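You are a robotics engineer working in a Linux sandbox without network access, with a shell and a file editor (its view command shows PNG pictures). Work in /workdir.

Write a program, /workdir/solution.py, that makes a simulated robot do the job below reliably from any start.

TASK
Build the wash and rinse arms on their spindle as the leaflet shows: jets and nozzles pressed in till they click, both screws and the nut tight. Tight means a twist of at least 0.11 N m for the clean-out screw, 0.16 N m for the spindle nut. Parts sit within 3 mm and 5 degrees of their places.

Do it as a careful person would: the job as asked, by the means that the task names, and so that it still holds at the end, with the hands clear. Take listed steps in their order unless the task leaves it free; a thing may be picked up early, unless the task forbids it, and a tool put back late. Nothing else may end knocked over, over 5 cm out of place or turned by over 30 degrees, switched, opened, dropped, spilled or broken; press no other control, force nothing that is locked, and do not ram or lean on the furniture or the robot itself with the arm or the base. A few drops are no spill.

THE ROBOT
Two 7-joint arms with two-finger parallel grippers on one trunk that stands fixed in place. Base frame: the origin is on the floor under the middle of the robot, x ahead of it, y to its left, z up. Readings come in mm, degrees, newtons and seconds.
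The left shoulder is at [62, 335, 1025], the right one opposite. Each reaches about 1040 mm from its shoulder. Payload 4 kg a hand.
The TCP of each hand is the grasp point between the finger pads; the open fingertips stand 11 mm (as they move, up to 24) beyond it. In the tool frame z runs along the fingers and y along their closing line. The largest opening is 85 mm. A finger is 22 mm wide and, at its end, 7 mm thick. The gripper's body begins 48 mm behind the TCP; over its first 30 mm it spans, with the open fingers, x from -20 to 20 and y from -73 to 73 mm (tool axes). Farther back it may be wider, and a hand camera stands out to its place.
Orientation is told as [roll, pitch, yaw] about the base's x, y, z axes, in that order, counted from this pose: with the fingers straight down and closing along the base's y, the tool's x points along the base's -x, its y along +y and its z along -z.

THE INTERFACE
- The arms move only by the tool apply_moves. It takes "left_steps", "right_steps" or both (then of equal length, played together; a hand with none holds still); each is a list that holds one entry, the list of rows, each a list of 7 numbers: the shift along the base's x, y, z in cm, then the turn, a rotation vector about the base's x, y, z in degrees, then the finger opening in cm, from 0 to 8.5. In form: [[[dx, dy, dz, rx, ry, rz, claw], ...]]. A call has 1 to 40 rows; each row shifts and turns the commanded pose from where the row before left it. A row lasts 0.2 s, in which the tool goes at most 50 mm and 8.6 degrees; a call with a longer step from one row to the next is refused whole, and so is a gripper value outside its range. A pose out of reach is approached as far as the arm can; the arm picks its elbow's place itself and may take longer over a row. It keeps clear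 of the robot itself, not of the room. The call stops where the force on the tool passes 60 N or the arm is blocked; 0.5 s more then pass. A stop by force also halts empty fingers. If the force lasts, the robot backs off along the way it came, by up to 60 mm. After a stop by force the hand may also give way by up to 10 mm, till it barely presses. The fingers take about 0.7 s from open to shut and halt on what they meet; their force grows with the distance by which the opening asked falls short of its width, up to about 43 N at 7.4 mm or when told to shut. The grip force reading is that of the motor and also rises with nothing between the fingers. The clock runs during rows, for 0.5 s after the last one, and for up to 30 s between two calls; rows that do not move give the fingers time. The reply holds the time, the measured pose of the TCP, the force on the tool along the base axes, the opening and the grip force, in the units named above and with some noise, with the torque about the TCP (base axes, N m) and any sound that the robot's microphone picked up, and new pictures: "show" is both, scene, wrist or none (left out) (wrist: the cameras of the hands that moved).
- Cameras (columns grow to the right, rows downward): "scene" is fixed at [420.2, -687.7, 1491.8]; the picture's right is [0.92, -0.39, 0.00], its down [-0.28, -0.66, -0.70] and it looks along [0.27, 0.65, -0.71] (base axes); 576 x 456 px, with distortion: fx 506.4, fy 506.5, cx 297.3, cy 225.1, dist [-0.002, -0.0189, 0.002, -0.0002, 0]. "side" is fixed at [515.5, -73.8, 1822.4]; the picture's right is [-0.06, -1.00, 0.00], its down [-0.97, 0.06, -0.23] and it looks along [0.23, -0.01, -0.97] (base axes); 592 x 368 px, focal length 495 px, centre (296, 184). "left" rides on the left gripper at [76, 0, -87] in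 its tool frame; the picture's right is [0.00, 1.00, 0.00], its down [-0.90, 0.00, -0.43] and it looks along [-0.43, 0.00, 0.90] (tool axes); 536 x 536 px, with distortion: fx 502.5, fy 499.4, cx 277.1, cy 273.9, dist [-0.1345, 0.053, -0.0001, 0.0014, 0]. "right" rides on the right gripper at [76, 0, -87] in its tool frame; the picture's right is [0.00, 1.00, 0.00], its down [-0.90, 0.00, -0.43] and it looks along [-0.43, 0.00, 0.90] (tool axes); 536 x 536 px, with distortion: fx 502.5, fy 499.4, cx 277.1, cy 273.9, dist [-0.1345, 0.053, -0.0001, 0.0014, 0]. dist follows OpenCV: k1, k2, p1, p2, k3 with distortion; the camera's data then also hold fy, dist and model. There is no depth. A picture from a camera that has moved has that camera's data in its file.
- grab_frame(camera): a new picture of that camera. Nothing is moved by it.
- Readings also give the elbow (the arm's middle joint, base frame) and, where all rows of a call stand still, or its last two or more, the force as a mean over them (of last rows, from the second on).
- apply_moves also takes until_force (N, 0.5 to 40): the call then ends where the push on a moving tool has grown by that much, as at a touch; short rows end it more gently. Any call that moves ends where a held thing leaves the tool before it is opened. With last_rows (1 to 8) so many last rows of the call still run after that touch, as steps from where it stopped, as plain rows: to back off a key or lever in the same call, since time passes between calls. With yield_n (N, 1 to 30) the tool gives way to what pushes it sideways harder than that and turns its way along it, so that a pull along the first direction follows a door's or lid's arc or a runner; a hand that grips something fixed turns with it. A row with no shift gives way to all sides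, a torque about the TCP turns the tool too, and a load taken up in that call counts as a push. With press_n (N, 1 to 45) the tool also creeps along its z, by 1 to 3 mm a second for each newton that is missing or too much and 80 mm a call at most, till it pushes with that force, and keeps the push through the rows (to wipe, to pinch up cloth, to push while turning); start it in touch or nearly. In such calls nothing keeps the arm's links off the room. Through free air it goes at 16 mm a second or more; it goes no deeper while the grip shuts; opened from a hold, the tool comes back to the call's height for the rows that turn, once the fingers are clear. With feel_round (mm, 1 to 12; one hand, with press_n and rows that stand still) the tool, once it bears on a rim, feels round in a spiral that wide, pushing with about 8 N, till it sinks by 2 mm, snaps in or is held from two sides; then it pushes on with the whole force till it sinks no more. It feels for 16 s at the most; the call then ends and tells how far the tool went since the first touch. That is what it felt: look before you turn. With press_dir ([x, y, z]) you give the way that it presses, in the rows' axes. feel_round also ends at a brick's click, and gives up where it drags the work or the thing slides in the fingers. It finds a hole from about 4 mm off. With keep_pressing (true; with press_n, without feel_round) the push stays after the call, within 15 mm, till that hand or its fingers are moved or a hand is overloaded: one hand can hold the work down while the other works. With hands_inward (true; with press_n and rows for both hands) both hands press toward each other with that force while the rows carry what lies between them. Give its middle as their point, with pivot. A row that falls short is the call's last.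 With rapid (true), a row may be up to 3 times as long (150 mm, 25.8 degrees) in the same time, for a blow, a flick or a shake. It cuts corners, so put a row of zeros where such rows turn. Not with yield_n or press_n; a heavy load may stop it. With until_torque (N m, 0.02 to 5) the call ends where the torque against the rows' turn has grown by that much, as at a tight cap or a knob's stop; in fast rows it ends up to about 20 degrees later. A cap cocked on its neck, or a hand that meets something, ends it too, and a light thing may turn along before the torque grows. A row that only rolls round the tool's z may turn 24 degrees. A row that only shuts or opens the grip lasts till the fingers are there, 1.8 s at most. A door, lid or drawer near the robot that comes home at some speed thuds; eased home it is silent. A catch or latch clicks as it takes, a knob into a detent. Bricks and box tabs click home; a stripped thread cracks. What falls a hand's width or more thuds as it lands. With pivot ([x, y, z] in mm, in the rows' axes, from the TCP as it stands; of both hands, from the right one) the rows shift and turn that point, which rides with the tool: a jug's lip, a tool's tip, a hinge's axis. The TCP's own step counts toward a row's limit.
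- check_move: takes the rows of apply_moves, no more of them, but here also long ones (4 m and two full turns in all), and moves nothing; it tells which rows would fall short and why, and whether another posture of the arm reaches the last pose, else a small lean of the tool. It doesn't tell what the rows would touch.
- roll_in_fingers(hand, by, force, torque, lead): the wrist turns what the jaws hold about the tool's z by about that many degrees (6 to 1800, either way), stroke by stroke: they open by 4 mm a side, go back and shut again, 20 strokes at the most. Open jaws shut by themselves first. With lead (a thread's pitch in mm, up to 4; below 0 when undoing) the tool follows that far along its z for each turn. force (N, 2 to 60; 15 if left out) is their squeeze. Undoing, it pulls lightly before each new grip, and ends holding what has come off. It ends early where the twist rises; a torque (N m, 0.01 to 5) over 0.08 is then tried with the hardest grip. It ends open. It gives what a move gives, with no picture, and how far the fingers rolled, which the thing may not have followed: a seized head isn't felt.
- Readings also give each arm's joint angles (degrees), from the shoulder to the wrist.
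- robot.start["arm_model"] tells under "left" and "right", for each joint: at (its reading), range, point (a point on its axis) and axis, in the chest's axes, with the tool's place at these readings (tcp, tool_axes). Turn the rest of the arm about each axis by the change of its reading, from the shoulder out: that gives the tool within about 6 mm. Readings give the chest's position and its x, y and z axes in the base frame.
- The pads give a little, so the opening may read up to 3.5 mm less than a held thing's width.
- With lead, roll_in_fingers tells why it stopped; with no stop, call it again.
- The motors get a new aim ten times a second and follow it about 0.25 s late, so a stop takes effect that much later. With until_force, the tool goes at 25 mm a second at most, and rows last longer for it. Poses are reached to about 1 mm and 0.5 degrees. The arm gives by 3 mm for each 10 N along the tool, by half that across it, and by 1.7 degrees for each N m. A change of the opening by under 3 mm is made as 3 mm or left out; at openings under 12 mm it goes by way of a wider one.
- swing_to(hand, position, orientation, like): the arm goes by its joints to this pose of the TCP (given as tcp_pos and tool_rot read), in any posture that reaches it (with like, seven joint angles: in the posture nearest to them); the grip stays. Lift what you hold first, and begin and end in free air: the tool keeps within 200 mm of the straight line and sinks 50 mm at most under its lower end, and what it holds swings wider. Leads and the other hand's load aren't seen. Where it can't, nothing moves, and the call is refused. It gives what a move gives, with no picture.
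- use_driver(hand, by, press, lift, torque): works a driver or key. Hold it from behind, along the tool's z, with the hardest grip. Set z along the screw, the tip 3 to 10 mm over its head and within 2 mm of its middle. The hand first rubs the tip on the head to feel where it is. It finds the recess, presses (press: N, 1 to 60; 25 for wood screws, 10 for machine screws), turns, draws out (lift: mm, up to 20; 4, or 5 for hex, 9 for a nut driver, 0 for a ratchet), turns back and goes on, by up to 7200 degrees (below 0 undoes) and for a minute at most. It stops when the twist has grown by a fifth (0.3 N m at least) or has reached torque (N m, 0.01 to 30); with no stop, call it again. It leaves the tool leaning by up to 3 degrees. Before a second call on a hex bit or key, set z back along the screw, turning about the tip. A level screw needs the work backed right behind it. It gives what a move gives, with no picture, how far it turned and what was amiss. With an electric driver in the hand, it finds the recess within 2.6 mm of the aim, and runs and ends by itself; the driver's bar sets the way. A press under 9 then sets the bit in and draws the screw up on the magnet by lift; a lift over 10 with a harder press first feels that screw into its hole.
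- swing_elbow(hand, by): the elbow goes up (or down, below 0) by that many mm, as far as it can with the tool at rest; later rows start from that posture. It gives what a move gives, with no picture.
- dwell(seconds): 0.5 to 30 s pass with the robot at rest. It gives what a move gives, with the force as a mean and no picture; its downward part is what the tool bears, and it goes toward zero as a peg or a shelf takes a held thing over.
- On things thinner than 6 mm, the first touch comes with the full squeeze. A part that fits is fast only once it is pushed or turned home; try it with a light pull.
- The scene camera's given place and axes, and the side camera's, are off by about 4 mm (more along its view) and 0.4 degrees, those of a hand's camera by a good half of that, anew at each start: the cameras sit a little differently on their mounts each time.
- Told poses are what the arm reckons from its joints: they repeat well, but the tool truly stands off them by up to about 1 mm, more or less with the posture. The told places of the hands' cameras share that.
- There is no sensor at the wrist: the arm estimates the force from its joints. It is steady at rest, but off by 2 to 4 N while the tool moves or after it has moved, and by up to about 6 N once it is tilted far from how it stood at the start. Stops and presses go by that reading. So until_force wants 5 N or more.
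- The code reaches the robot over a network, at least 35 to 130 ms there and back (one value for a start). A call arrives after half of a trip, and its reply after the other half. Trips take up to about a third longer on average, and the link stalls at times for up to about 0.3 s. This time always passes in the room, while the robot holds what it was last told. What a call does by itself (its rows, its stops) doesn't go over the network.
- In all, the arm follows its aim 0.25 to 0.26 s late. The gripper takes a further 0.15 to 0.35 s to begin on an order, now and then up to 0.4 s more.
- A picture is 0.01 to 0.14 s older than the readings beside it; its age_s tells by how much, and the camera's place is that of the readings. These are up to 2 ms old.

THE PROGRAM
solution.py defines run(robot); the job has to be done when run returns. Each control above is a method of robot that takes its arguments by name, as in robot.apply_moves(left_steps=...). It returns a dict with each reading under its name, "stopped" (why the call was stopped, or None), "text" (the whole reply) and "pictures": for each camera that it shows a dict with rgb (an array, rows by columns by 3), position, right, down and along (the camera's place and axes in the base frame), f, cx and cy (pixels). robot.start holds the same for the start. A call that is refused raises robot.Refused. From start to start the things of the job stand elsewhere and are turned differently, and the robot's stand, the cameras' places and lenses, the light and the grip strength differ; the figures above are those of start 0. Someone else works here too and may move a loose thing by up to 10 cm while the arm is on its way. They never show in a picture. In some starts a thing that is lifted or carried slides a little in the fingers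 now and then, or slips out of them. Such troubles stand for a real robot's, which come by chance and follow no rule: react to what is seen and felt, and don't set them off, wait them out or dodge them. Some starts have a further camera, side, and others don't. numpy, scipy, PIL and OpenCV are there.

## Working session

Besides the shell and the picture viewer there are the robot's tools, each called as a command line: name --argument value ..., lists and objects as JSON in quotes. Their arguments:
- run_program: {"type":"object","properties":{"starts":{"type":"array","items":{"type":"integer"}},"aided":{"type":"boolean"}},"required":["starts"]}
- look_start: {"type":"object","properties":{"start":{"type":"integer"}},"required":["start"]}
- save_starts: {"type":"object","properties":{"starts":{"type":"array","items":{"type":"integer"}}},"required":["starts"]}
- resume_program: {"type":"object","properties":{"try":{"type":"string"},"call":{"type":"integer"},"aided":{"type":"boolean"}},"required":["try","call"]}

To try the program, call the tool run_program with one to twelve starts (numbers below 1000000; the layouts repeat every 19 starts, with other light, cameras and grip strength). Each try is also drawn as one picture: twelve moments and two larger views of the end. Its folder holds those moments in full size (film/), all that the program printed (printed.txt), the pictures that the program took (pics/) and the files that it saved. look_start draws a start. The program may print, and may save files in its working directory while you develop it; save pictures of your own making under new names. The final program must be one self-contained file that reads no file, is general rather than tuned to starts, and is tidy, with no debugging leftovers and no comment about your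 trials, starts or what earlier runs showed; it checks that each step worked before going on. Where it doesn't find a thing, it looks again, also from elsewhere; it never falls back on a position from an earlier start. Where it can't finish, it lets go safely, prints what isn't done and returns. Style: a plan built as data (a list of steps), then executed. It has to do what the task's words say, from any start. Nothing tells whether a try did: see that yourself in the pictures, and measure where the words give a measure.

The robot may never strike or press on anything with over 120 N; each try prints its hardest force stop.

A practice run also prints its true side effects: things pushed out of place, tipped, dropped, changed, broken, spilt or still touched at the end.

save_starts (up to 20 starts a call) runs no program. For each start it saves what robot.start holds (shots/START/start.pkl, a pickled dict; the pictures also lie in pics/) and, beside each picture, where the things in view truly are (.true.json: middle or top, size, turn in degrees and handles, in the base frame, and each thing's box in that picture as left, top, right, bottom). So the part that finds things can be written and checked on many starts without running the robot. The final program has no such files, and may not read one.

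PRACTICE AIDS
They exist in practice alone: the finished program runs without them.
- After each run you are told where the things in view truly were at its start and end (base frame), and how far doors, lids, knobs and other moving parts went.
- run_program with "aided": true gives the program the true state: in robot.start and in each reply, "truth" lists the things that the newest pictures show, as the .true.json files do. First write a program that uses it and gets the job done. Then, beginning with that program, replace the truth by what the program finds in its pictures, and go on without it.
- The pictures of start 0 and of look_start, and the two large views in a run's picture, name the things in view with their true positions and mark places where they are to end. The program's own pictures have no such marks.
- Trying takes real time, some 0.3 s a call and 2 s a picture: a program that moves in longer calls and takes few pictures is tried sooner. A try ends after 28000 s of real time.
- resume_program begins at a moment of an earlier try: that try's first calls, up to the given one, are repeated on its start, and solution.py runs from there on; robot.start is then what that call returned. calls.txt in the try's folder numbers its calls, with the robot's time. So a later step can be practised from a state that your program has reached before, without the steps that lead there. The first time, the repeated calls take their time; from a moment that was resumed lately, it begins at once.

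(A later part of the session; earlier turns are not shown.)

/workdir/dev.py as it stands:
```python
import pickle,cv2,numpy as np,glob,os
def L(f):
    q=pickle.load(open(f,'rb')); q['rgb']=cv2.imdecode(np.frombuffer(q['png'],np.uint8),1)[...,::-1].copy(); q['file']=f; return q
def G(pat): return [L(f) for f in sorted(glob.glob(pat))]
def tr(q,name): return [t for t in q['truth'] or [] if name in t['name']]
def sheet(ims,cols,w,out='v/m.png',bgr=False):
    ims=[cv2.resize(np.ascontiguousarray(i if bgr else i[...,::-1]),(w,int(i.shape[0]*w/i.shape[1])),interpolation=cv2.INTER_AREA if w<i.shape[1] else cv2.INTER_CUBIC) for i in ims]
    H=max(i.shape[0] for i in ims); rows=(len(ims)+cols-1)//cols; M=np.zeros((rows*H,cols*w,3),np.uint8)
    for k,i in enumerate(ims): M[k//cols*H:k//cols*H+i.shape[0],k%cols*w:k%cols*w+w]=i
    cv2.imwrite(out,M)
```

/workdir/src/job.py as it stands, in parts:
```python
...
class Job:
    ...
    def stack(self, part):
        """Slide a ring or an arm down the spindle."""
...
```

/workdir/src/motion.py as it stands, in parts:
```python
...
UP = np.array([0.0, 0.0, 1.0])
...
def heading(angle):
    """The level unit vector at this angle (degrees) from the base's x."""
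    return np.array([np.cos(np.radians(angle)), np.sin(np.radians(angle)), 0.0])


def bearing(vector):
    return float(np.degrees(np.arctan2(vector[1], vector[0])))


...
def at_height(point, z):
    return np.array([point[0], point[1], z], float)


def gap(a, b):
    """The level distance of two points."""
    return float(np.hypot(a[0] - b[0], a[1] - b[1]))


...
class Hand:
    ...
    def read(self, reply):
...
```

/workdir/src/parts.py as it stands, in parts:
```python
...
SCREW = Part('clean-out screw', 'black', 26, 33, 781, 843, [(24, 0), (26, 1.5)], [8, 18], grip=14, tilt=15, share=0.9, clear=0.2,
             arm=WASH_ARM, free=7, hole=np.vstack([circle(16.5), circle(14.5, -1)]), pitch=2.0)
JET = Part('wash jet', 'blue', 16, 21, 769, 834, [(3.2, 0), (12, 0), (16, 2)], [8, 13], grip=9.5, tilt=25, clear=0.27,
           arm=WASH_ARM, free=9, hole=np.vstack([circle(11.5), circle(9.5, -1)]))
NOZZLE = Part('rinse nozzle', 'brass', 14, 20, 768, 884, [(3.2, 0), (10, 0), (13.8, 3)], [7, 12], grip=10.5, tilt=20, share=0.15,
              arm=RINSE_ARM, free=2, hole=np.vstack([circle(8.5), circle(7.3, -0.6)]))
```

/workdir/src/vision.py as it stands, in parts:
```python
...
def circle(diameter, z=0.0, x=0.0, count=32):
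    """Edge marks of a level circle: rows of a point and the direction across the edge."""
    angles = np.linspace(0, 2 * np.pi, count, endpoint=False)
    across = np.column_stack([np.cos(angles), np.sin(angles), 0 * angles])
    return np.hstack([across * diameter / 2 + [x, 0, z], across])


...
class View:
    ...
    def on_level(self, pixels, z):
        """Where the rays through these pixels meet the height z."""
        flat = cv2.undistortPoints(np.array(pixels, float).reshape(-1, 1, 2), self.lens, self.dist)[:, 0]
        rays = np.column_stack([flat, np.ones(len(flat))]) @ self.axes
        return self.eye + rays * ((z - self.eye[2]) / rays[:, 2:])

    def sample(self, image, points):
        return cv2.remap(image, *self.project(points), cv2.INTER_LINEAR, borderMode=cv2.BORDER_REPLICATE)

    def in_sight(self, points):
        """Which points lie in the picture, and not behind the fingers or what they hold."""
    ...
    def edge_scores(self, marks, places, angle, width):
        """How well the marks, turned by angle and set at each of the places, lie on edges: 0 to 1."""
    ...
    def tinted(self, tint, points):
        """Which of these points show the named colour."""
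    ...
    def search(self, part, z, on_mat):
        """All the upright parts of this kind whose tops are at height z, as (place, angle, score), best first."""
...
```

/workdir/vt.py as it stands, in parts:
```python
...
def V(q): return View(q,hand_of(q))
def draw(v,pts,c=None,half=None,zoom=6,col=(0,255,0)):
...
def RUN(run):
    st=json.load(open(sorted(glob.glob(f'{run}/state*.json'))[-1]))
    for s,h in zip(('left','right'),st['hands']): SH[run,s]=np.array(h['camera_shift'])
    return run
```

run_program --starts '[200,201,202,203,204,205,206,207]' --aided true

```text
start 200: the program ran to its end; ended at 251 s after 194 calls; force stops 0; side effects: none; picture: runs/025_start200/film.png
truly, at the start (base frame, mm): spindle stand middle [717.0, -100.0, 820.0], turned -79.0 degrees; thrust washer middle [713.0, 376.0, 752.0], turned -113.0 degrees; bearing bush middle [690.0, 322.0, 765.0], turned -113.0 degrees; wash arm middle [810.0, 212.0, 764.0], turned -113.0 degrees; arm spacer middle [669.0, 273.0, 759.0], turned -113.0 degrees; rinse arm middle [742.0, 241.0, 760.0], turned -113.0 degrees; top washer middle [647.0, 223.0, 752.0], turned -113.0 degrees; clean-out screw middle [790.0, -420.0, 765.0], turned -90.0 degrees; clean-out screw middle [725.0, -420.0, 765.0], turned -90.0 degrees; wash jet middle [790.0, -265.0, 759.0], turned -90.0 degrees; wash jet middle [790.0, -315.0, 759.0], turned -90.0 degrees; wash jet middle [790.0, -365.0, 759.0], turned -90.0 degrees; wash jet middle [725.0, -265.0, 759.0], turned -90.0 degrees; wash jet middle [725.0, -315.0, 759.0], turned -90.0 degrees; wash jet middle [725.0, -365.0, 759.0], turned -90.0 degrees; rinse nozzle middle [660.0, -265.0, 758.0], turned -90.0 degrees
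truly, at the end (base frame, mm): spindle stand middle [717.0, -100.0, 820.0], turned -79.0 degrees; thrust washer middle [715.0, 374.0, 752.0], turned -111.0 degrees; bearing bush middle [691.0, 323.0, 765.0], turned -98.0 degrees; wash arm middle [810.0, 211.0, 764.0], turned -116.0 degrees; arm spacer middle [670.0, 273.0, 759.0], turned -105.0 degrees; rinse arm middle [743.0, 241.0, 760.0], turned -114.0 degrees; top washer middle [648.0, 223.0, 752.0], turned -103.0 degrees; clean-out screw middle [790.0, -421.0, 765.0], turned -90.0 degrees; clean-out screw middle [725.0, -421.0, 765.0], turned -65.0 degrees; wash jet middle [790.0, -266.0, 759.0], turned -90.0 degrees; wash jet middle [790.0, -316.0, 759.0], turned -90.0 degrees; wash jet middle [790.0, -366.0, 759.0], turned -90.0 degrees; wash jet middle [725.0, -266.0, 759.0], turned -90.0 degrees; wash jet middle [677.0, -311.0, 758.0], turned -75.0 degrees; wash jet middle [742.0, -390.0, 758.0], turned 148.0 degrees; rinse nozzle middle [660.0, -266.0, 758.0], turned -90.0 degrees

start 201: the program ran to its end; ended at 248 s after 194 calls; force stops 0; side effects: none; picture: runs/025_start201/film.png
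truly, at the start (base frame, mm): spindle stand middle [742.0, -118.0, 820.0], turned -85.0 degrees; thrust washer middle [599.0, 332.0, 752.0], turned -73.0 degrees; bearing bush middle [616.0, 277.0, 765.0], turned -73.0 degrees; wash arm middle [779.0, 270.0, 764.0], turned -73.0 degrees; arm spacer middle [631.0, 225.0, 759.0], turned -73.0 degrees; rinse arm middle [708.0, 248.0, 760.0], turned -73.0 degrees; top washer middle [647.0, 173.0, 752.0], turned -73.0 degrees; clean-out screw middle [790.0, -420.0, 765.0], turned -90.0 degrees; clean-out screw middle [725.0, -420.0, 765.0], turned -90.0 degrees; wash jet middle [790.0, -265.0, 759.0], turned -90.0 degrees; wash jet middle [790.0, -315.0, 759.0], turned -90.0 degrees; wash jet middle [790.0, -365.0, 759.0], turned -90.0 degrees; wash jet middle [725.0, -265.0, 759.0], turned -90.0 degrees; wash jet middle [725.0, -315.0, 759.0], turned -90.0 degrees; wash jet middle [725.0, -365.0, 759.0], turned -90.0 degrees; rinse nozzle middle [660.0, -265.0, 758.0], turned -90.0 degrees
truly, at the end (base frame, mm): spindle stand middle [742.0, -118.0, 820.0], turned -85.0 degrees; thrust washer middle [599.0, 332.0, 752.0], turned -80.0 degrees; bearing bush middle [615.0, 277.0, 765.0], turned -85.0 degrees; wash arm middle [779.0, 270.0, 764.0], turned -72.0 degrees; arm spacer middle [631.0, 225.0, 759.0], turned -80.0 degrees; rinse arm middle [709.0, 248.0, 760.0], turned -73.0 degrees; top washer middle [646.0, 172.0, 752.0], turned -77.0 degrees; clean-out screw middle [790.0, -420.0, 765.0], turned -90.0 degrees; clean-out screw middle [758.0, -379.0, 764.0], turned 3.0 degrees; wash jet middle [790.0, -265.0, 759.0], turned -90.0 degrees; wash jet middle [790.0, -315.0, 759.0], turned -90.0 degrees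; wash jet middle [790.0, -365.0, 759.0], turned -90.0 degrees; wash jet middle [725.0, -265.0, 759.0], turned -90.0 degrees; wash jet middle [767.0, -297.0, 756.0], turned -175.0 degrees; wash jet middle [725.0, -365.0, 759.0], turned -89.0 degrees; rinse nozzle middle [660.0, -265.0, 758.0], turned -90.0 degrees

start 202: the program ran to its end; ended at 246 s after 194 calls; force stops 0; side effects: none; picture: runs/025_start202/film.png
truly, at the start (base frame, mm): spindle stand middle [715.0, -54.0, 820.0], turned -117.0 degrees; thrust washer middle [658.0, 340.0, 752.0], turned -86.0 degrees; bearing bush middle [662.0, 282.0, 765.0], turned -86.0 degrees; wash arm middle [820.0, 240.0, 764.0], turned -86.0 degrees; arm spacer middle [666.0, 228.0, 759.0], turned -86.0 degrees; rinse arm middle [746.0, 234.0, 760.0], turned -86.0 degrees; top washer middle [671.0, 174.0, 752.0], turned -86.0 degrees; clean-out screw middle [790.0, -420.0, 765.0], turned -90.0 degrees; clean-out screw middle [725.0, -420.0, 765.0], turned -90.0 degrees; wash jet middle [790.0, -265.0, 759.0], turned -90.0 degrees; wash jet middle [790.0, -315.0, 759.0], turned -90.0 degrees; wash jet middle [790.0, -365.0, 759.0], turned -90.0 degrees; wash jet middle [725.0, -265.0, 759.0], turned -90.0 degrees; wash jet middle [725.0, -315.0, 759.0], turned -90.0 degrees; wash jet middle [725.0, -365.0, 759.0], turned -90.0 degrees; rinse nozzle middle [660.0, -265.0, 758.0], turned -90.0 degrees
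truly, at the end (base frame, mm):

start 203: the program ran to its end; ended at 247 s after 194 calls; force stops 0; side effects: wash arms end on the floor; picture: runs/025_start203/film.png
truly, at the start (base frame, mm): spindle stand middle [748.0, -90.0, 820.0], turned -81.0 degrees; thrust washer middle [618.0, 363.0, 752.0], turned -88.0 degrees; bearing bush middle [620.0, 305.0, 765.0], turned -88.0 degrees; wash arm middle [775.0, 257.0, 764.0], turned -88.0 degrees; arm spacer middle [621.0, 251.0, 759.0], turned -88.0 degrees; rinse arm middle [701.0, 254.0, 760.0], turned -88.0 degrees; top washer middle [623.0, 197.0, 752.0], turned -88.0 degrees; clean-out screw middle [790.0, -420.0, 765.0], turned -90.0 degrees; clean-out screw middle [725.0, -420.0, 765.0], turned -90.0 degrees; wash jet middle [790.0, -265.0, 759.0], turned -90.0 degrees; wash jet middle [790.0, -315.0, 759.0], turned -90.0 degrees; wash jet middle [790.0, -365.0, 759.0], turned -90.0 degrees; wash jet middle [725.0, -265.0, 759.0], turned -90.0 degrees; wash jet middle [725.0, -315.0, 759.0], turned -90.0 degrees; wash jet middle [725.0, -365.0, 759.0], turned -90.0 degrees; rinse nozzle middle [660.0, -265.0, 758.0], turned -90.0 degrees
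truly, at the end (base frame, mm):

start 204: the program ran to its end; ended at 241 s after 193 calls; force stops 0; side effects: none; picture: runs/025_start204/film.png
truly, at the start (base frame, mm): spindle stand middle [734.0, -98.0, 820.0], turned -74.0 degrees; thrust washer middle [695.0, 390.0, 752.0], turned -105.0 degrees; bearing bush middle [680.0, 334.0, 765.0], turned -105.0 degrees; wash arm middle [814.0, 242.0, 764.0], turned -105.0 degrees; arm spacer middle [666.0, 282.0, 759.0], turned -105.0 degrees; rinse arm middle [743.0, 261.0, 760.0], turned -105.0 degrees; top washer middle [652.0, 230.0, 752.0], turned -105.0 degrees; clean-out screw middle [786.0, -428.0, 765.0], turned -93.0 degrees; clean-out screw middle [721.0, -424.0, 765.0], turned -93.0 degrees; wash jet middle [795.0, -273.0, 759.0], turned -93.0 degrees; wash jet middle [792.0, -323.0, 759.0], turned -93.0 degrees; wash jet middle [789.0, -373.0, 759.0], turned -93.0 degrees; wash jet middle [730.0, -269.0, 759.0], turned -93.0 degrees; wash jet middle [727.0, -319.0, 759.0], turned -93.0 degrees; wash jet middle [724.0, -369.0, 759.0], turned -93.0 degrees; rinse nozzle middle [665.0, -266.0, 758.0], turned -93.0 degrees
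truly, at the end (base frame, mm): spindle stand middle [734.0, -98.0, 820.0], turned -74.0 degrees; thrust washer middle [696.0, 390.0, 752.0], turned -105.0 degrees; bearing bush middle [680.0, 334.0, 765.0], turned -103.0 degrees; wash arm middle [815.0, 242.0, 764.0], turned -106.0 degrees; arm spacer middle [665.0, 283.0, 759.0], turned -99.0 degrees; rinse arm middle [743.0, 261.0, 760.0], turned -105.0 degrees; top washer middle [651.0, 230.0, 752.0], turned -104.0 degrees; clean-out screw middle [786.0, -428.0, 765.0], turned -93.0 degrees; clean-out screw middle [721.0, -424.0, 765.0], turned -118.0 degrees; wash jet middle [795.0, -273.0, 759.0], turned -93.0 degrees; wash jet middle [792.0, -323.0, 759.0], turned -93.0 degrees; wash jet middle [789.0, -373.0, 759.0], turned -93.0 degrees; wash jet middle [730.0, -269.0, 759.0], turned -93.0 degrees; wash jet middle [720.0, -331.0, 759.0], turned 33.0 degrees; wash jet middle [724.0, -369.0, 759.0], turned -93.0 degrees; rinse nozzle middle [665.0, -266.0, 758.0], turned -93.0 degrees

start 205: the program ran to its end; ended at 234 s after 194 calls; force stops 0; side effects: wash arms nut was dropped, not set down; wash arms rinse was dropped, not set down; wash arms wash was dropped, not set down; wash arms bearing was dropped, not set down; picture: runs/025_start205/film.png
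truly, at the start (base frame, mm): spindle stand middle [765.0, -54.0, 820.0], turned -99.0 degrees; thrust washer middle [621.0, 369.0, 752.0], turned -88.0 degrees; bearing bush middle [623.0, 311.0, 765.0], turned -88.0 degrees; wash arm middle [779.0, 262.0, 764.0], turned -88.0 degrees; arm spacer middle [625.0, 257.0, 759.0], turned -88.0 degrees; rinse arm middle [705.0, 260.0, 760.0], turned -88.0 degrees; top washer middle [627.0, 203.0, 752.0], turned -88.0 degrees; clean-out screw middle [790.0, -420.0, 765.0], turned -90.0 degrees; clean-out screw middle [725.0, -420.0, 765.0], turned -90.0 degrees; wash jet middle [790.0, -265.0, 759.0], turned -90.0 degrees; wash jet middle [790.0, -315.0, 759.0], turned -90.0 degrees; wash jet middle [790.0, -365.0, 759.0], turned -90.0 degrees; wash jet middle [725.0, -265.0, 759.0], turned -90.0 degrees; wash jet middle [725.0, -315.0, 759.0], turned -90.0 degrees; wash jet middle [725.0, -365.0, 759.0], turned -90.0 degrees; rinse nozzle middle [660.0, -265.0, 758.0], turned -90.0 degrees
truly, at the end (base frame, mm): spindle stand middle [765.0, -54.0, 820.0], turned -99.0 degrees; thrust washer middle [621.0, 368.0, 752.0], turned -83.0 degrees; bearing bush middle [622.0, 311.0, 765.0], turned -83.0 degrees; wash arm middle [779.0, 263.0, 764.0], turned -88.0 degrees; arm spacer middle [625.0, 256.0, 759.0], turned -63.0 degrees; rinse arm middle [706.0, 260.0, 760.0], turned -88.0 degrees; top washer middle [626.0, 203.0, 752.0], turned -79.0 degrees; clean-out screw middle [790.0, -423.0, 769.0], turned -91.0 degrees; clean-out screw middle [725.0, -420.0, 765.0], turned -90.0 degrees; wash jet middle [789.0, -265.0, 759.0], turned -90.0 degrees; wash jet middle [790.0, -315.0, 759.0], turned -90.0 degrees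; wash jet middle [790.0, -365.0, 759.0], turned -90.0 degrees; wash jet middle [724.0, -265.0, 759.0], turned -90.0 degrees; wash jet middle [723.0, -312.0, 762.0], turned -88.0 degrees; wash jet middle [724.0, -365.0, 759.0], turned -87.0 degrees; rinse nozzle middle [659.0, -265.0, 758.0], turned -96.0 degrees

start 206: the program ran to its end; ended at 240 s after 194 calls; force stops 0; side effects: none; picture: runs/025_start206/film.png
truly, at the start (base frame, mm): spindle stand middle [733.0, -50.0, 820.0], turned -109.0 degrees; thrust washer middle [627.0, 379.0, 752.0], turned -86.0 degrees; bearing bush middle [631.0, 321.0, 765.0], turned -86.0 degrees; wash arm middle [788.0, 277.0, 764.0], turned -86.0 degrees; arm spacer middle [634.0, 267.0, 759.0], turned -86.0 degrees; rinse arm middle [714.0, 272.0, 760.0], turned -86.0 degrees; top washer middle [638.0, 213.0, 752.0], turned -86.0 degrees; clean-out screw middle [790.0, -420.0, 765.0], turned -90.0 degrees; clean-out screw middle [725.0, -420.0, 765.0], turned -90.0 degrees; wash jet middle [790.0, -265.0, 759.0], turned -90.0 degrees; wash jet middle [790.0, -315.0, 759.0], turned -90.0 degrees; wash jet middle [790.0, -365.0, 759.0], turned -90.0 degrees; wash jet middle [725.0, -265.0, 759.0], turned -90.0 degrees; wash jet middle [725.0, -315.0, 759.0], turned -90.0 degrees; wash jet middle [725.0, -365.0, 759.0], turned -90.0 degrees; rinse nozzle middle [660.0, -265.0, 758.0], turned -90.0 degrees
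truly, at the end (base frame, mm): spindle stand middle [733.0, -50.0, 820.0], turned -109.0 degrees; thrust washer middle [628.0, 379.0, 752.0], turned -82.0 degrees; bearing bush middle [632.0, 321.0, 765.0], turned -81.0 degrees; wash arm middle [789.0, 277.0, 764.0], turned -85.0 degrees; arm spacer middle [634.0, 267.0, 759.0], turned -84.0 degrees; rinse arm middle [716.0, 272.0, 760.0], turned -87.0 degrees; top washer middle [638.0, 213.0, 752.0], turned -78.0 degrees; clean-out screw middle [790.0, -420.0, 765.0], turned -90.0 degrees; clean-out screw middle [725.0, -419.0, 765.0], turned -72.0 degrees; wash jet middle [790.0, -265.0, 759.0], turned -90.0 degrees; wash jet middle [790.0, -315.0, 759.0], turned -90.0 degrees; wash jet middle [790.0, -365.0, 759.0], turned -90.0 degrees; wash jet middle [725.0, -265.0, 759.0], turned -90.0 degrees; wash jet middle [735.0, -332.0, 756.0], turned -20.0 degrees; wash jet middle [725.0, -366.0, 759.0], turned -71.0 degrees; rinse nozzle middle [660.0, -265.0, 758.0], turned -89.0 degrees

start 207: the program ran to its end; ended at 238 s after 194 calls; force stops 0; side effects: none; picture: runs/025_start207/film.png
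truly, at the start (base frame, mm): spindle stand middle [749.0, -112.0, 820.0], turned -81.0 degrees; thrust washer middle [686.0, 386.0, 752.0], turned -108.0 degrees; bearing bush middle [668.0, 331.0, 765.0], turned -108.0 degrees; wash arm middle [798.0, 232.0, 764.0], turned -108.0 degrees; arm spacer middle [652.0, 280.0, 759.0], turned -108.0 degrees; rinse arm middle [728.0, 255.0, 760.0], turned -108.0 degrees; top washer middle [635.0, 229.0, 752.0], turned -108.0 degrees; clean-out screw middle [790.0, -420.0, 765.0], turned -90.0 degrees; clean-out screw middle [725.0, -420.0, 765.0], turned -90.0 degrees; wash jet middle [790.0, -265.0, 759.0], turned -90.0 degrees; wash jet middle [790.0, -315.0, 759.0], turned -90.0 degrees; wash jet middle [790.0, -365.0, 759.0], turned -90.0 degrees; wash jet middle [725.0, -265.0, 759.0], turned -90.0 degrees; wash jet middle [725.0, -315.0, 759.0], turned -90.0 degrees; wash jet middle [725.0, -365.0, 759.0], turned -90.0 degrees; rinse nozzle middle [660.0, -265.0, 758.0], turned -90.0 degrees
truly, at the end (base frame, mm): spindle stand middle [749.0, -112.0, 820.0], turned -81.0 degrees; thrust washer middle [687.0, 386.0, 752.0], turned -103.0 degrees; bearing bush middle [669.0, 332.0, 765.0], turned -88.0 degrees; wash arm middle [799.0, 232.0, 764.0], turned -109.0 degrees; arm spacer middle [652.0, 280.0, 759.0], turned -101.0 degrees; rinse arm middle [729.0, 256.0, 760.0], turned -108.0 degrees; top washer middle [635.0, 229.0, 752.0], turned -100.0 degrees; clean-out screw middle [790.0, -420.0, 765.0], turned -90.0 degrees; clean-out screw middle [725.0, -425.0, 770.0], turned -95.0 degrees; wash jet middle [790.0, -265.0, 759.0], turned -90.0 degrees; wash jet middle [790.0, -315.0, 759.0], turned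 -90.0 degrees; wash jet middle [790.0, -365.0, 759.0], turned -90.0 degrees; wash jet middle [725.0, -265.0, 759.0], turned -90.0 degrees; wash jet middle [759.0, -322.0, 758.0], turned -52.0 degrees; wash jet middle [725.0, -366.0, 759.0], turned -109.0 degrees; rinse nozzle middle [660.0, -265.0, 758.0], turned -90.0 degrees
```

```bash
cd /workdir && cat > x.py <<'E'
from vt import *
ims=[]
for s in range(200,208):
    run=f'runs/025_start{s}'
    q=G(run+'/p*_r_hunt.pkl')[0]; ims.append(q['rgb'][20:420,60:480])
sheet(ims,4,450)
E
python x.py; for s in 200 201 202 203 204 205 206 207; do echo $s $(grep -E '^(DROP|TROUBLE)' runs/025_start$s/log.txt | head -8 | sed -E 's/DROP (rinse |wash |clean-out )//; s/\. +/,/g; s/,7[0-9][0-9]\.//'); done;  grep -h "TRUE" runs/025_start20[23]/log.txt | tail -32 | grep -vE " 0 \[748" | cut -c1-100
```

```text
200 nozzle 97 [ 659,-415] jet 39 [ 724,-316] screw 64 [ 725,-421] jet 103 [ 724,-366] nozzle 126 [ 659,-366] jet 29 [ 725,-366] nozzle 112 [ 659,-366] screw 41 [ 725,-421]
201 nozzle 98 [ 659,-416] jet 130 [ 724,-316] screw 64 [ 724,-421] jet 27 [ 724,-315] nozzle 103 [ 659,-365] jet 51 [ 724,-366] nozzle 34 [ 659,-266] screw 140 [ 724,-421]
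202 nozzle 103 [ 659,-415] jet 143 [ 724,-314] screw 124 [ 725,-420] jet 147 [ 724,-365] nozzle 26 [ 659,-415] jet 69 [ 724,-365] nozzle 98 [ 659,-415] screw 103 [ 724,-419]
203 nozzle 143 [ 659,-414] jet 43 [ 724,-314] screw 79 [ 724,-419] jet 118 [ 724,-314] nozzle 103 [ 659,-364] jet 42 [ 724,-314] nozzle 25 [ 659,-364] screw 52 [ 789,-419]
204 TROUBLE the right hand did not get through (stopped in row 2 (right hand): the held thing left the tool; the commanded pose is now the measured one) jet 40 [ 728,-319] screw 112 [ 722,-424] jet 118 [ 727,-319] nozzle 38 [ 657,-416] jet 75 [ 727,-319] nozzle 72 [ 657,-415] screw 102 [ 722,-424]
205 nozzle 46 [ 659,-415] jet 79 [ 725,-314] screw 49 [ 790,-419] jet 148 [ 724,-314] nozzle 78 [ 660,-415] jet 101 [ 725,-365] nozzle 109 [ 658,-265] screw 42 [ 790,-419]
206 nozzle 110 [ 659,-415] jet 102 [ 724,-315] screw 103 [ 724,-420] jet 126 [ 725,-365] nozzle 136 [ 659,-365] jet 133 [ 725,-364] nozzle 133 [ 659,-265] screw 85 [ 725,-419]
207 nozzle 146 [ 660,-415] jet 90 [ 725,-316] screw 73 [ 725,-420] jet 103 [ 725,-366] nozzle 96 [ 659,-416] jet 31 [ 725,-366] nozzle 126 [ 659,-366] screw 61 [ 725,-421]
    TRUE wash jet [725.0, -315.0, 805.0] -90.0 0 [795.0, 816.0]
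    TRUE clean-out screw [725.0, -420.0, 810.0] -90.0 0 [793.0, 826.0]
    TRUE wash jet [725.0, -365.0, 804.0] -89.0 1 [793.0, 814.0]
    TRUE wash jet [725.0, -366.0, 805.0] -86.0 0 [794.0, 815.0]
    TRUE clean-out screw [725.0, -419.0, 810.0] -71.0 1 [794.0, 827.0]
    TRUE wash jet [725.0, -315.0, 803.0] -90.0 0 [793.0, 814.0]
    TRUE clean-out screw [726.0, -419.0, 810.0] -90.0 0 [793.0, 826.0]
```

View /workdir/v/m.png

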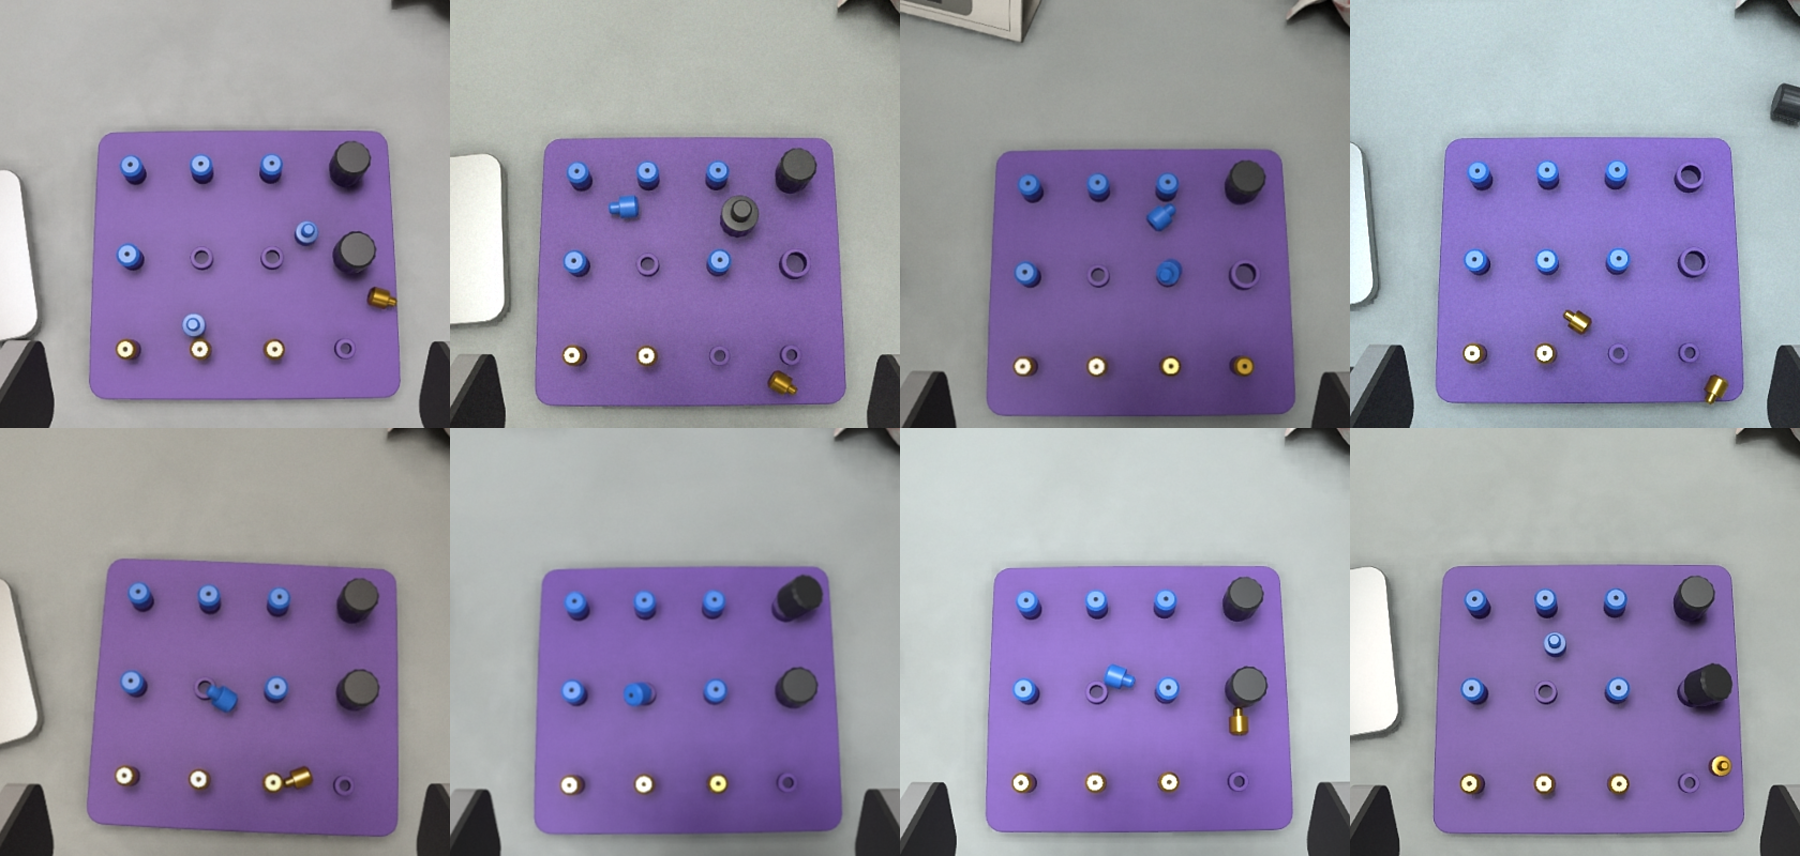

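```bash
cd /workdir && cat > x.py <<'E'
from vt import *
ims=[]
for s,c in ((201,[767,-297,756]),(206,[735,-332,756]),(206,[698,-413,755]),(203,[690,-336,755]),(203,[845,-500,753]),(201,[758,-379,764])):
    run=RUN(f'runs/025_start{s}')
    q=G(run+'/p*_r_hunt.pkl')[0]; v=V(q)
    o=np.arange(-30,30,0.2); P=np.array(c,float)+np.stack(np.meshgrid(-o,-o,[0.],indexing='ij'),-1)[:,:,0]
    im=v.sample(v.rgb,P).clip(0,255).astype(np.uint8); im[::25,::25]=(0,255,0); ims.append(im)
for s in (202,203,207):
    run=RUN(f'runs/025_start{s}')
    ims+= [q['rgb'] for q in G(run+'/p*_r_hunt.pkl')[2:3]]+[G(run+'/p*_s_scene.pkl')[0]['rgb']]
sheet(ims,6,300)
E
python x.py; grep -h -A3 "check_move" runs/0*/printed.txt | head; grep -l check_move *.py src/*.py
```

```text
solution.py
src/dbg.py
```

View /workdir/v/m.png

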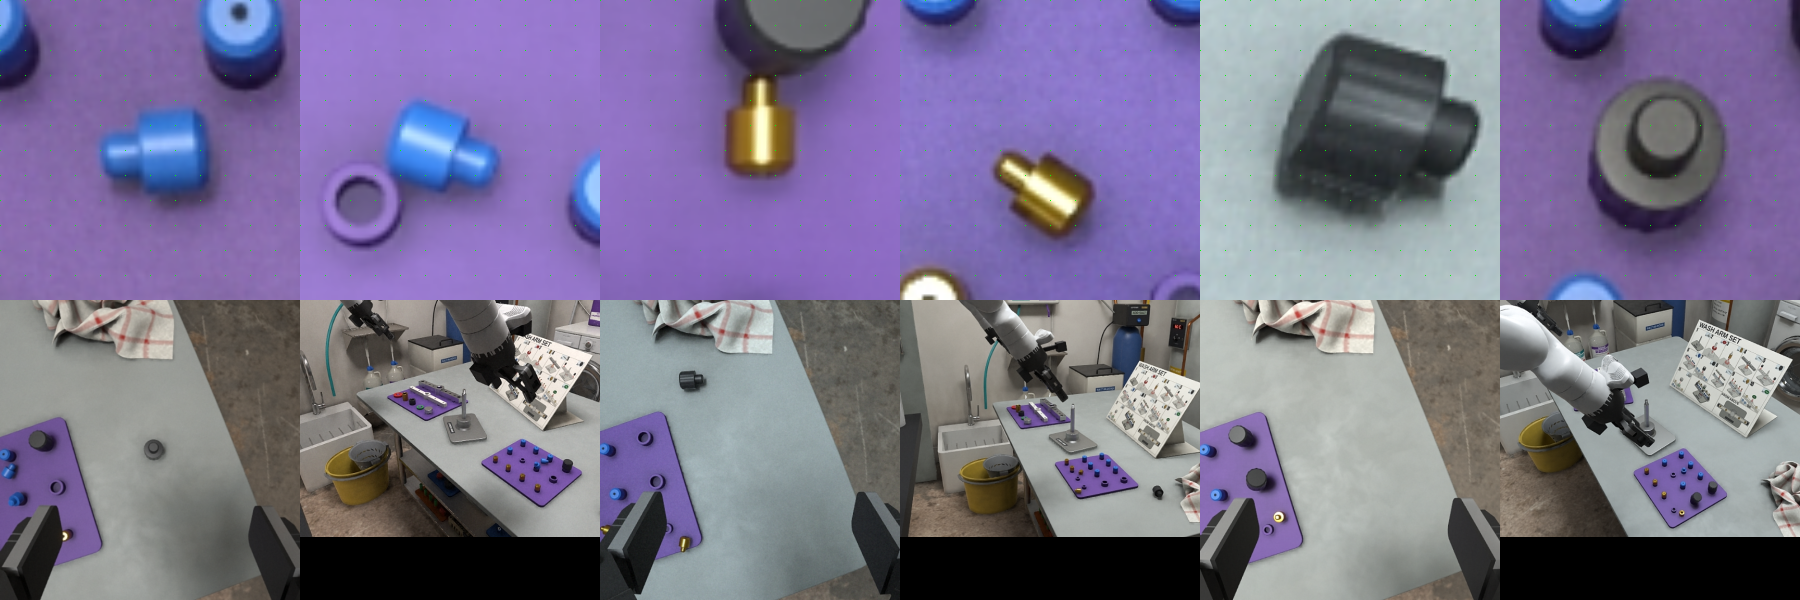

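```bash
cd /workdir && cat > src/stray0.py <<'E'
def unit(vectors):
    return vectors / np.maximum(np.linalg.norm(vectors, axis=-1, keepdims=True), 1e-9)

TABLE = 740
JET.profile = np.array([(0, 12), (2, 16), (13, 16), (13, 9), (19.5, 9), (21, 6.5)]); JET.bore = 3.2
NOZZLE.profile = np.array([(0, 10), (2.5, 14), (14, 14), (14, 6), (19, 6), (20, 4.5)]); NOZZLE.bore = 3.2
SCREW.profile = np.array([(0, 24), (1.5, 26), (24, 26), (24, 14), (32, 14), (33, 12)]); SCREW.bore = 0
for p in (JET, NOZZLE, SCREW):
    d = p.profile[p.profile[:, 1] == p.diameter, 0]; p.middle = d.mean()

def sketch(part, axis, toward):
    depths, radii = part.profile[:, 0] - part.middle, part.profile[:, 1] / 2
    side = unit(np.cross(axis, toward + 1e-4))
    points, tangents = [], []
    for depth, radius in [*zip(depths, radii), (depths[0], part.bore / 2)]:
        angles = np.linspace(0, 2 * np.pi, int(60 * radius / part.diameter), endpoint=False)[:, None]
        outward = np.cos(angles) * side + np.sin(angles) * np.cross(axis, side)
        points.append(axis * depth + outward * radius)
        tangents.append(np.cross(axis, outward))
    along = np.arange(depths[0] + 1, depths[-1], part.diameter / 12)[:, None]
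    for way in (-1, 1):
        points.append(axis * along + way * side * np.interp(along, depths, radii))
        tangents.append(axis + 0 * along)
    points, tangents = np.vstack(points), np.vstack(tangents)
    probes = points[:, None] + np.array([0.5, 1.5, 3, 5, 8, 12, 17])[:, None] * toward
    depth = probes @ axis
    hidden = (np.linalg.norm(probes - depth[..., None] * axis, axis=-1) < np.interp(depth, depths, radii, 0, 0) - 0.05).any(axis=1)
    return np.hstack([points, unit(np.cross(tangents, toward))])[~hidden]

def drop_of(part, axis):
    return float(np.max(-(part.profile[:, 0] - part.middle) * axis[2] + part.profile[:, 1] / 2 * np.hypot(axis[0], axis[1])))

def blobs(self, part):
    offsets = np.arange(-260, 261, 1.5)
    places = self.on_level([self.lens[:2, 2]], TABLE + 6 + part.diameter / 2)[0] + np.stack(np.meshgrid(offsets, offsets, [0.0]), axis=-1)[:, :, 0]
    shown = self.tinted(part.tint, places).astype(np.float32)
    size = part.diameter / 1.5
    response = cv2.GaussianBlur(shown, (0, 0), 0.3 * size) - cv2.GaussianBlur(shown, (0, 0), size)
    peaks = (response == cv2.dilate(response, np.ones((int(size), int(size))))) & (response > 0.3) & self.in_sight(places)
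    order = np.argsort(-response[peaks])
    return places[peaks][order], response[peaks][order]

def attitudes(step):
    return [heading(turn) * np.sin(np.radians(tilt)) - UP * np.cos(np.radians(tilt))
            for tilt in np.arange(0, 181, step) for turn in np.linspace(0, 360, int(360 / step * np.sin(np.radians(tilt))) + 1, endpoint=False)]

def locate(views, part, place):
    def best(axis, places, width):
        scores = sum(view.edge_scores(sketch(part, axis, unit(view.eye - place)), places, 0, width) for view in views)
        return scores.max() / len(views), places[scores.argmax()], axis
    def grid(level, upright):
        return np.stack(np.meshgrid(level, level, upright), axis=-1).reshape(-1, 3)
    size = part.diameter / 16
    shifts = grid(np.arange(-4, 5) * 1.5 * size, np.arange(0, 19, 3.0))
    found = sorted((best(axis, at_height(place, TABLE + drop_of(part, axis)) + shifts, 1.2 * size) for axis in attitudes(18)), key=lambda f: -f[0])
    starts = []
    for f in found:
        if all(f[2] @ g[2] < 0.8 for g in starts): starts.append(f)
    results = []
    for score, middle, axis in starts[:4]:
        for step in (1.0, 0.6, 0.35, 0.2):
            side = unit(np.cross(axis, [0.1, 0.01, 1]))
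            shifts = grid(step * size * np.arange(-2, 3), step * size * np.arange(-2, 3))
            score, middle, axis = max((best(unit(axis + 0.14 * step * (a * side + b * np.cross(axis, side))), middle + shifts, 0.8 * step * size)
                                       for a in (-1, 0, 1) for b in (-1, 0, 1)), key=lambda f: f[0])
        results.append((score, middle, axis))
    return sorted(results, key=lambda f: -f[0])
E
cat > x.py <<'E'
from vt import *
import time
exec(open('src/stray0.py').read())
from multiprocessing import Pool
cv2.setNumThreads(1)
def job(s):
    run=RUN(f'runs/025_start{s}'); qs=G(run+'/p*_r_hunt.pkl'); vs=[V(q) for q in qs]; out=[];ims=[]
    for part in (JET,NOZZLE,SCREW):
        st=vs[0].search(part,part.top,True)
        seen=[]
        for v in (vs[0],vs[2]):
          P,R=blobs(v,part)
          for p,r in zip(P,R):
            if any(gap(p,g)<15 for g in seen): continue
            if not(525<p[0]<960 and -650<p[1]<500): continue
            seen.append(p)
            near=[x for x in st if gap(x[0],p)<10]
            if near and near[0][2]>{JET:0.47,NOZZLE:0.5,SCREW:0.9}[part]: continue
            use=[w for w in vs if w.in_sight(p+circle(30)[:,:3]).all()]
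            if not use: continue
            t=time.time(); res=locate(use,part,p); sc,m,a=res[0]
            T=[x for q in qs for x in tr(q,part.name) if gap(x['centre'],m)<12]
            out.append(f"{s} {part.name[-6:]} r{r:.2f} up{near[0][2] if near else 0:.2f} n{len(use)} s{sc:.2f}/{res[1][0]:.2f} {(m+a*(part.height/2-part.middle)).round().tolist()} tilt{np.degrees(np.arccos(-a[2])):.0f} az{bearing(a):.0f} low{m[2]-drop_of(part,a):.1f} {time.time()-t:.0f}s "+(f"T{T[0]['centre']} {T[0]['tilt']}" if T else ''))
            im=draw(use[0],m+sketch(part,a,unit(use[0].eye-m))[:,:3],c=m,half=32); cv2.putText(im,f'{s} {sc:.2f}',(5,30),0,1,(255,255,0),2); ims.append(im)
    return out,ims
with Pool(8) as p: R=p.map(job,range(200,208))
for o,_ in R: print('\n'.join(o).replace('.0,',',').replace('.0]',']'))
sheet([i for _,im in R for i in im],10,180)
E
nproc; time python x.py
```

```text
2
200 sh jet r0.63 up0.45 n2 s0.42/0.39 [742, -392, 757] tilt169 az78 low745.7 11s T[742, -390, 758] 180
200 sh jet r0.63 up0.41 n1 s0.54/0.48 [677, -312, 761] tilt176 az-150 low750.3 5s T[677, -311, 758] 180
200 nozzle r0.63 up0.49 n2 s0.54/0.53 [696, -441, 753] tilt170 az94 low742.2 10s 
200 nozzle r0.37 up0.00 n1 s0.47/0.45 [933, -558, 759] tilt49 az-31 low750.3 5s 
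200  screw r0.64 up0.51 n2 s0.47/0.34 [725, -422, 764] tilt2 az-174 low747.7 11s T[725, -421, 765] 0
200  screw r0.64 up0.47 n3 s0.50/0.31 [790, -422, 765] tilt2 az-174 low748.1 17s T[790, -421, 765] 0
200  screw r0.50 up0.00 n2 s0.38/0.38 [957, -490, 764] tilt93 az1 low750.0 10s 
200  screw r0.48 up0.00 n2 s0.45/0.44 [927, -548, 754] tilt41 az-30 low737.4 8s 
200  screw r0.44 up0.00 n1 s0.12/0.11 [543, -571, 778] tilt110 az180 low760.7 4s 
201 sh jet r0.65 up0.34 n2 s0.43/0.39 [766, -298, 756] tilt90 az95 low747.9 11s T[767, -297, 756] 90
201 nozzle r0.65 up0.47 n1 s0.51/0.51 [641, -406, 756] tilt165 az99 low744.7 5s 
201 nozzle r0.61 up0.00 n1 s0.54/0.54 [732, -543, 765] tilt13 az6 low754.9 5s 
201  screw r0.63 up0.47 n3 s0.51/0.34 [789, -421, 766] tilt2 az-174 low748.8 17s T[790, -420, 765] 0
201  screw r0.61 up0.43 n3 s0.47/0.42 [757, -381, 762] tilt171 az57 low744.0 16s T[758, -379, 764] 180
201  screw r0.53 up0.00 n2 s0.28/0.27 [734, -137, 776] tilt9 az-162 low758.8 11s 
201  screw r0.51 up0.00 n3 s0.35/0.35 [933, -492, 764] tilt39 az4 low747.9 13s 
201  screw r0.31 up0.00 n1 s0.47/0.44 [918, -547, 766] tilt34 az3 low749.2 4s 
201  screw r0.51 up0.00 n3 s0.31/0.30 [926, -534, 764] tilt100 az-149 low748.7 8s 
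201  screw r0.45 up0.00 n1 s0.12/0.10 [551, -560, 776] tilt70 az-2 low761.4 3s 
202 sh jet r0.67 up0.28 n1 s0.37/0.37 [724, -365, 767] tilt53 az-26 low757.6 5s 
202 sh jet r0.62 up0.32 n2 s0.39/0.36 [767, -361, 755] tilt90 az-50 low746.9 11s 
202  screw r0.63 up0.44 n3 s0.46/0.28 [788, -420, 765] tilt3 az-119 low748.5 17s 
202  screw r0.54 up0.00 n3 s0.33/0.32 [950, -494, 751] tilt57 az-7 low736.2 17s 
202  screw r0.47 up0.00 n3 s0.31/0.27 [954, -197, 758] tilt34 az30 low741.1 16s 
202  screw r0.42 up0.00 n1 s0.14/0.13 [609, -334, 773] tilt96 az-179 low758.5 5s 
202  screw r0.37 up0.00 n2 s0.14/0.12 [610, -430, 769] tilt96 az-179 low753.9 8s 
202  screw r0.35 up0.00 n3 s0.27/0.27 [958, -248, 775] tilt56 az-17 low759.9 9s 
202  screw r0.69 up0.00 n1 s0.48/0.44 [726, -560, 777] tilt10 az-33 low759.4 3s 
202  screw r0.47 up0.00 n3 s0.29/0.29 [931, -530, 774] tilt36 az3 low757.0 5s 
202  screw r0.38 up0.00 n1 s0.04/0.04 [619, -591, 779] tilt6 az128 low761.8 1s 
202  screw r0.35 up0.00 n1 s0.12/0.11 [551, -579, 777] tilt71 az-0 low762.7 1s 
203  screw r0.70 up0.00 n2 s0.47/0.43 [852, -507, 751] tilt97 az-107 low736.7 11s 
203  screw r0.53 up0.00 n3 s0.38/0.36 [954, -491, 755] tilt70 az-3 low739.8 17s 
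203  screw r0.35 up0.00 n1 s0.13/0.12 [549, -409, 773] tilt74 az0 low758.3 6s 
203  screw r0.33 up0.00 n1 s0.48/0.44 [922, -545, 760] tilt36 az-3 low742.9 6s 
203  screw r0.32 up0.00 n1 s0.12/0.12 [548, -333, 769] tilt72 az0 low754.8 6s 
203  screw r0.51 up0.00 n3 s0.31/0.31 [921, -534, 764] tilt118 az-158 low745.1 17s 
203  screw r0.38 up0.00 n1 s0.09/0.08 [548, -554, 782] tilt130 az166 low762.4 5s 
204 sh jet r0.67 up0.00 n1 s0.39/0.36 [722, -331, 755] tilt112 az60 low744.1 5s T[720, -331, 759] 113
204 nozzle r0.53 up0.46 n1 s0.53/0.52 [664, -386, 758] tilt170 az-43 low747.7 5s 
204 nozzle r0.31 up0.00 n1 s0.49/0.46 [942, -552, 748] tilt37 az-6 low738.7 5s 
204  screw r0.64 up0.46 n3 s0.48/0.28 [787, -428, 766] tilt0 az0 low749.3 17s T[786, -428, 765] 0
204  screw r0.63 up0.46 n3 s0.45/0.31 [722, -425, 766] tilt2 az-130 low748.9 17s T[721, -424, 765] 0
204  screw r0.52 up0.00 n3 s0.36/0.35 [957, -494, 754] tilt72 az-6 low739.8 17s 
204  screw r0.42 up0.00 n1 s0.11/0.09 [550, -414, 768] tilt74 az0 low753.4 5s 
204  screw r0.52 up0.00 n2 s0.41/0.39 [922, -542, 761] tilt37 az-4 low744.4 8s 
204  screw r0.43 up0.00 n1 s0.10/0.10 [545, -570, 780] tilt110 az-180 low762.6 4s 
205 sh jet r0.68 up0.35 n1 s0.40/0.35 [722, -310, 761] tilt31 az-67 low749.9 5s T[723, -312, 762] 33
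205 sh jet r0.67 up0.46 n2 s0.42/0.40 [790, -363, 757] tilt3 az48 low746.8 11s T[790, -365, 759] 0
205 sh jet r0.66 up0.46 n3 s0.43/0.40 [789, -263, 759] tilt7 az121 low748.2 16s T[789, -265, 759] 0
205  screw r0.66 up0.39 n3 s0.42/0.28 [790, -422, 768] tilt18 az92 low750.2 17s T[790, -423, 769] 21
205  screw r0.63 up0.44 n3 s0.45/0.28 [725, -419, 765] tilt2 az-57 low748.8 17s T[725, -420, 765] 0
205  screw r0.55 up0.00 n3 s0.34/0.31 [956, -493, 768] tilt101 az-8 low752.3 13s 
205  screw r0.40 up0.00 n1 s0.13/0.11 [610, -335, 768] tilt96 az-179 low753.4 4s 
205  screw r0.32 up0.00 n2 s0.14/0.13 [609, -429, 757] tilt96 az-179 low742.1 6s 
205  screw r0.31 up0.00 n1 s0.05/0.05 [552, -330, 776] tilt5 az57 low759.3 3s 
205  screw r0.42 up0.00 n3 s0.28/0.28 [933, -522, 767] tilt36 az27 low750.6 5s 
205  screw r0.39 up0.00 n1 s0.03/0.03 [634, -575, 780] tilt10 az-127 low762.9 1s 
205  screw r0.37 up0.00 n1 s0.09/0.09 [542, -570, 775] tilt110 az180 low757.7 1s 
205  screw r0.34 up0.00 n1 s0.04/0.04 [576, -548, 779] tilt163 az3 low759.9 1s 
206 sh jet r0.66 up0.35 n2 s0.41/0.36 [735, -331, 755] tilt93 az-111 low746.7 11s T[735, -332, 756] 90
206 nozzle r0.54 up0.49 n1 s0.55/0.54 [698, -413, 766] tilt167 az114 low754.8 5s 
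206  screw r0.64 up0.49 n2 s0.47/0.32 [725, -418, 764] tilt2 az141 low746.9 12s T[725, -419, 765] 0
206  screw r0.64 up0.47 n3 s0.50/0.31 [790, -419, 765] tilt2 az-130 low748.4 17s T[790, -420, 765] 0
206  screw r0.53 up0.00 n3 s0.36/0.33 [956, -491, 754] tilt70 az-3 low739.2 17s 
206  screw r0.39 up0.00 n1 s0.03/0.03 [563, -340, 777] tilt18 az154 low759.9 6s 
206  screw r0.36 up0.00 n1 s0.03/0.03 [572, -387, 775] tilt10 az119 low757.4 5s 
206  screw r0.31 up0.00 n1 s0.47/0.45 [923, -546, 760] tilt36 az0 low742.9 4s 
206  screw r0.49 up0.00 n3 s0.30/0.30 [927, -532, 764] tilt100 az-148 low748.3 11s 
206  screw r0.39 up0.00 n1 s0.12/0.12 [550, -551, 770] tilt70 az-0 low755.6 3s 
206  screw r0.37 up0.00 n1 s0.03/0.03 [578, -549, 778] tilt169 az36 low759.1 3s 
206  screw r0.32 up0.00 n1 s0.03/0.03 [580, -587, 782] tilt12 az81 low764.7 2s 
207  screw r0.65 up0.40 n3 s0.48/0.35 [725, -425, 768] tilt19 az97 low750.7 17s T[725, -425, 770] 22
207  screw r0.64 up0.49 n3 s0.51/0.32 [788, -421, 765] tilt3 az-145 low747.7 17s T[790, -420, 765] 0
207  screw r0.51 up0.00 n3 s0.36/0.35 [954, -495, 757] tilt73 az-12 low742.2 17s 
207  screw r0.43 up0.00 n1 s0.37/0.32 [746, -131, 776] tilt21 az0 low758.9 6s 
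207  screw r0.52 up0.00 n2 s0.44/0.44 [918, -541, 762] tilt33 az28 low745.3 11s 
207  screw r0.49 up0.00 n1 s0.12/0.12 [547, -565, 767] tilt71 az-0 low752.4 5s 
real	1m44.577s
user	3m25.101s
sys	0m0.844s
```

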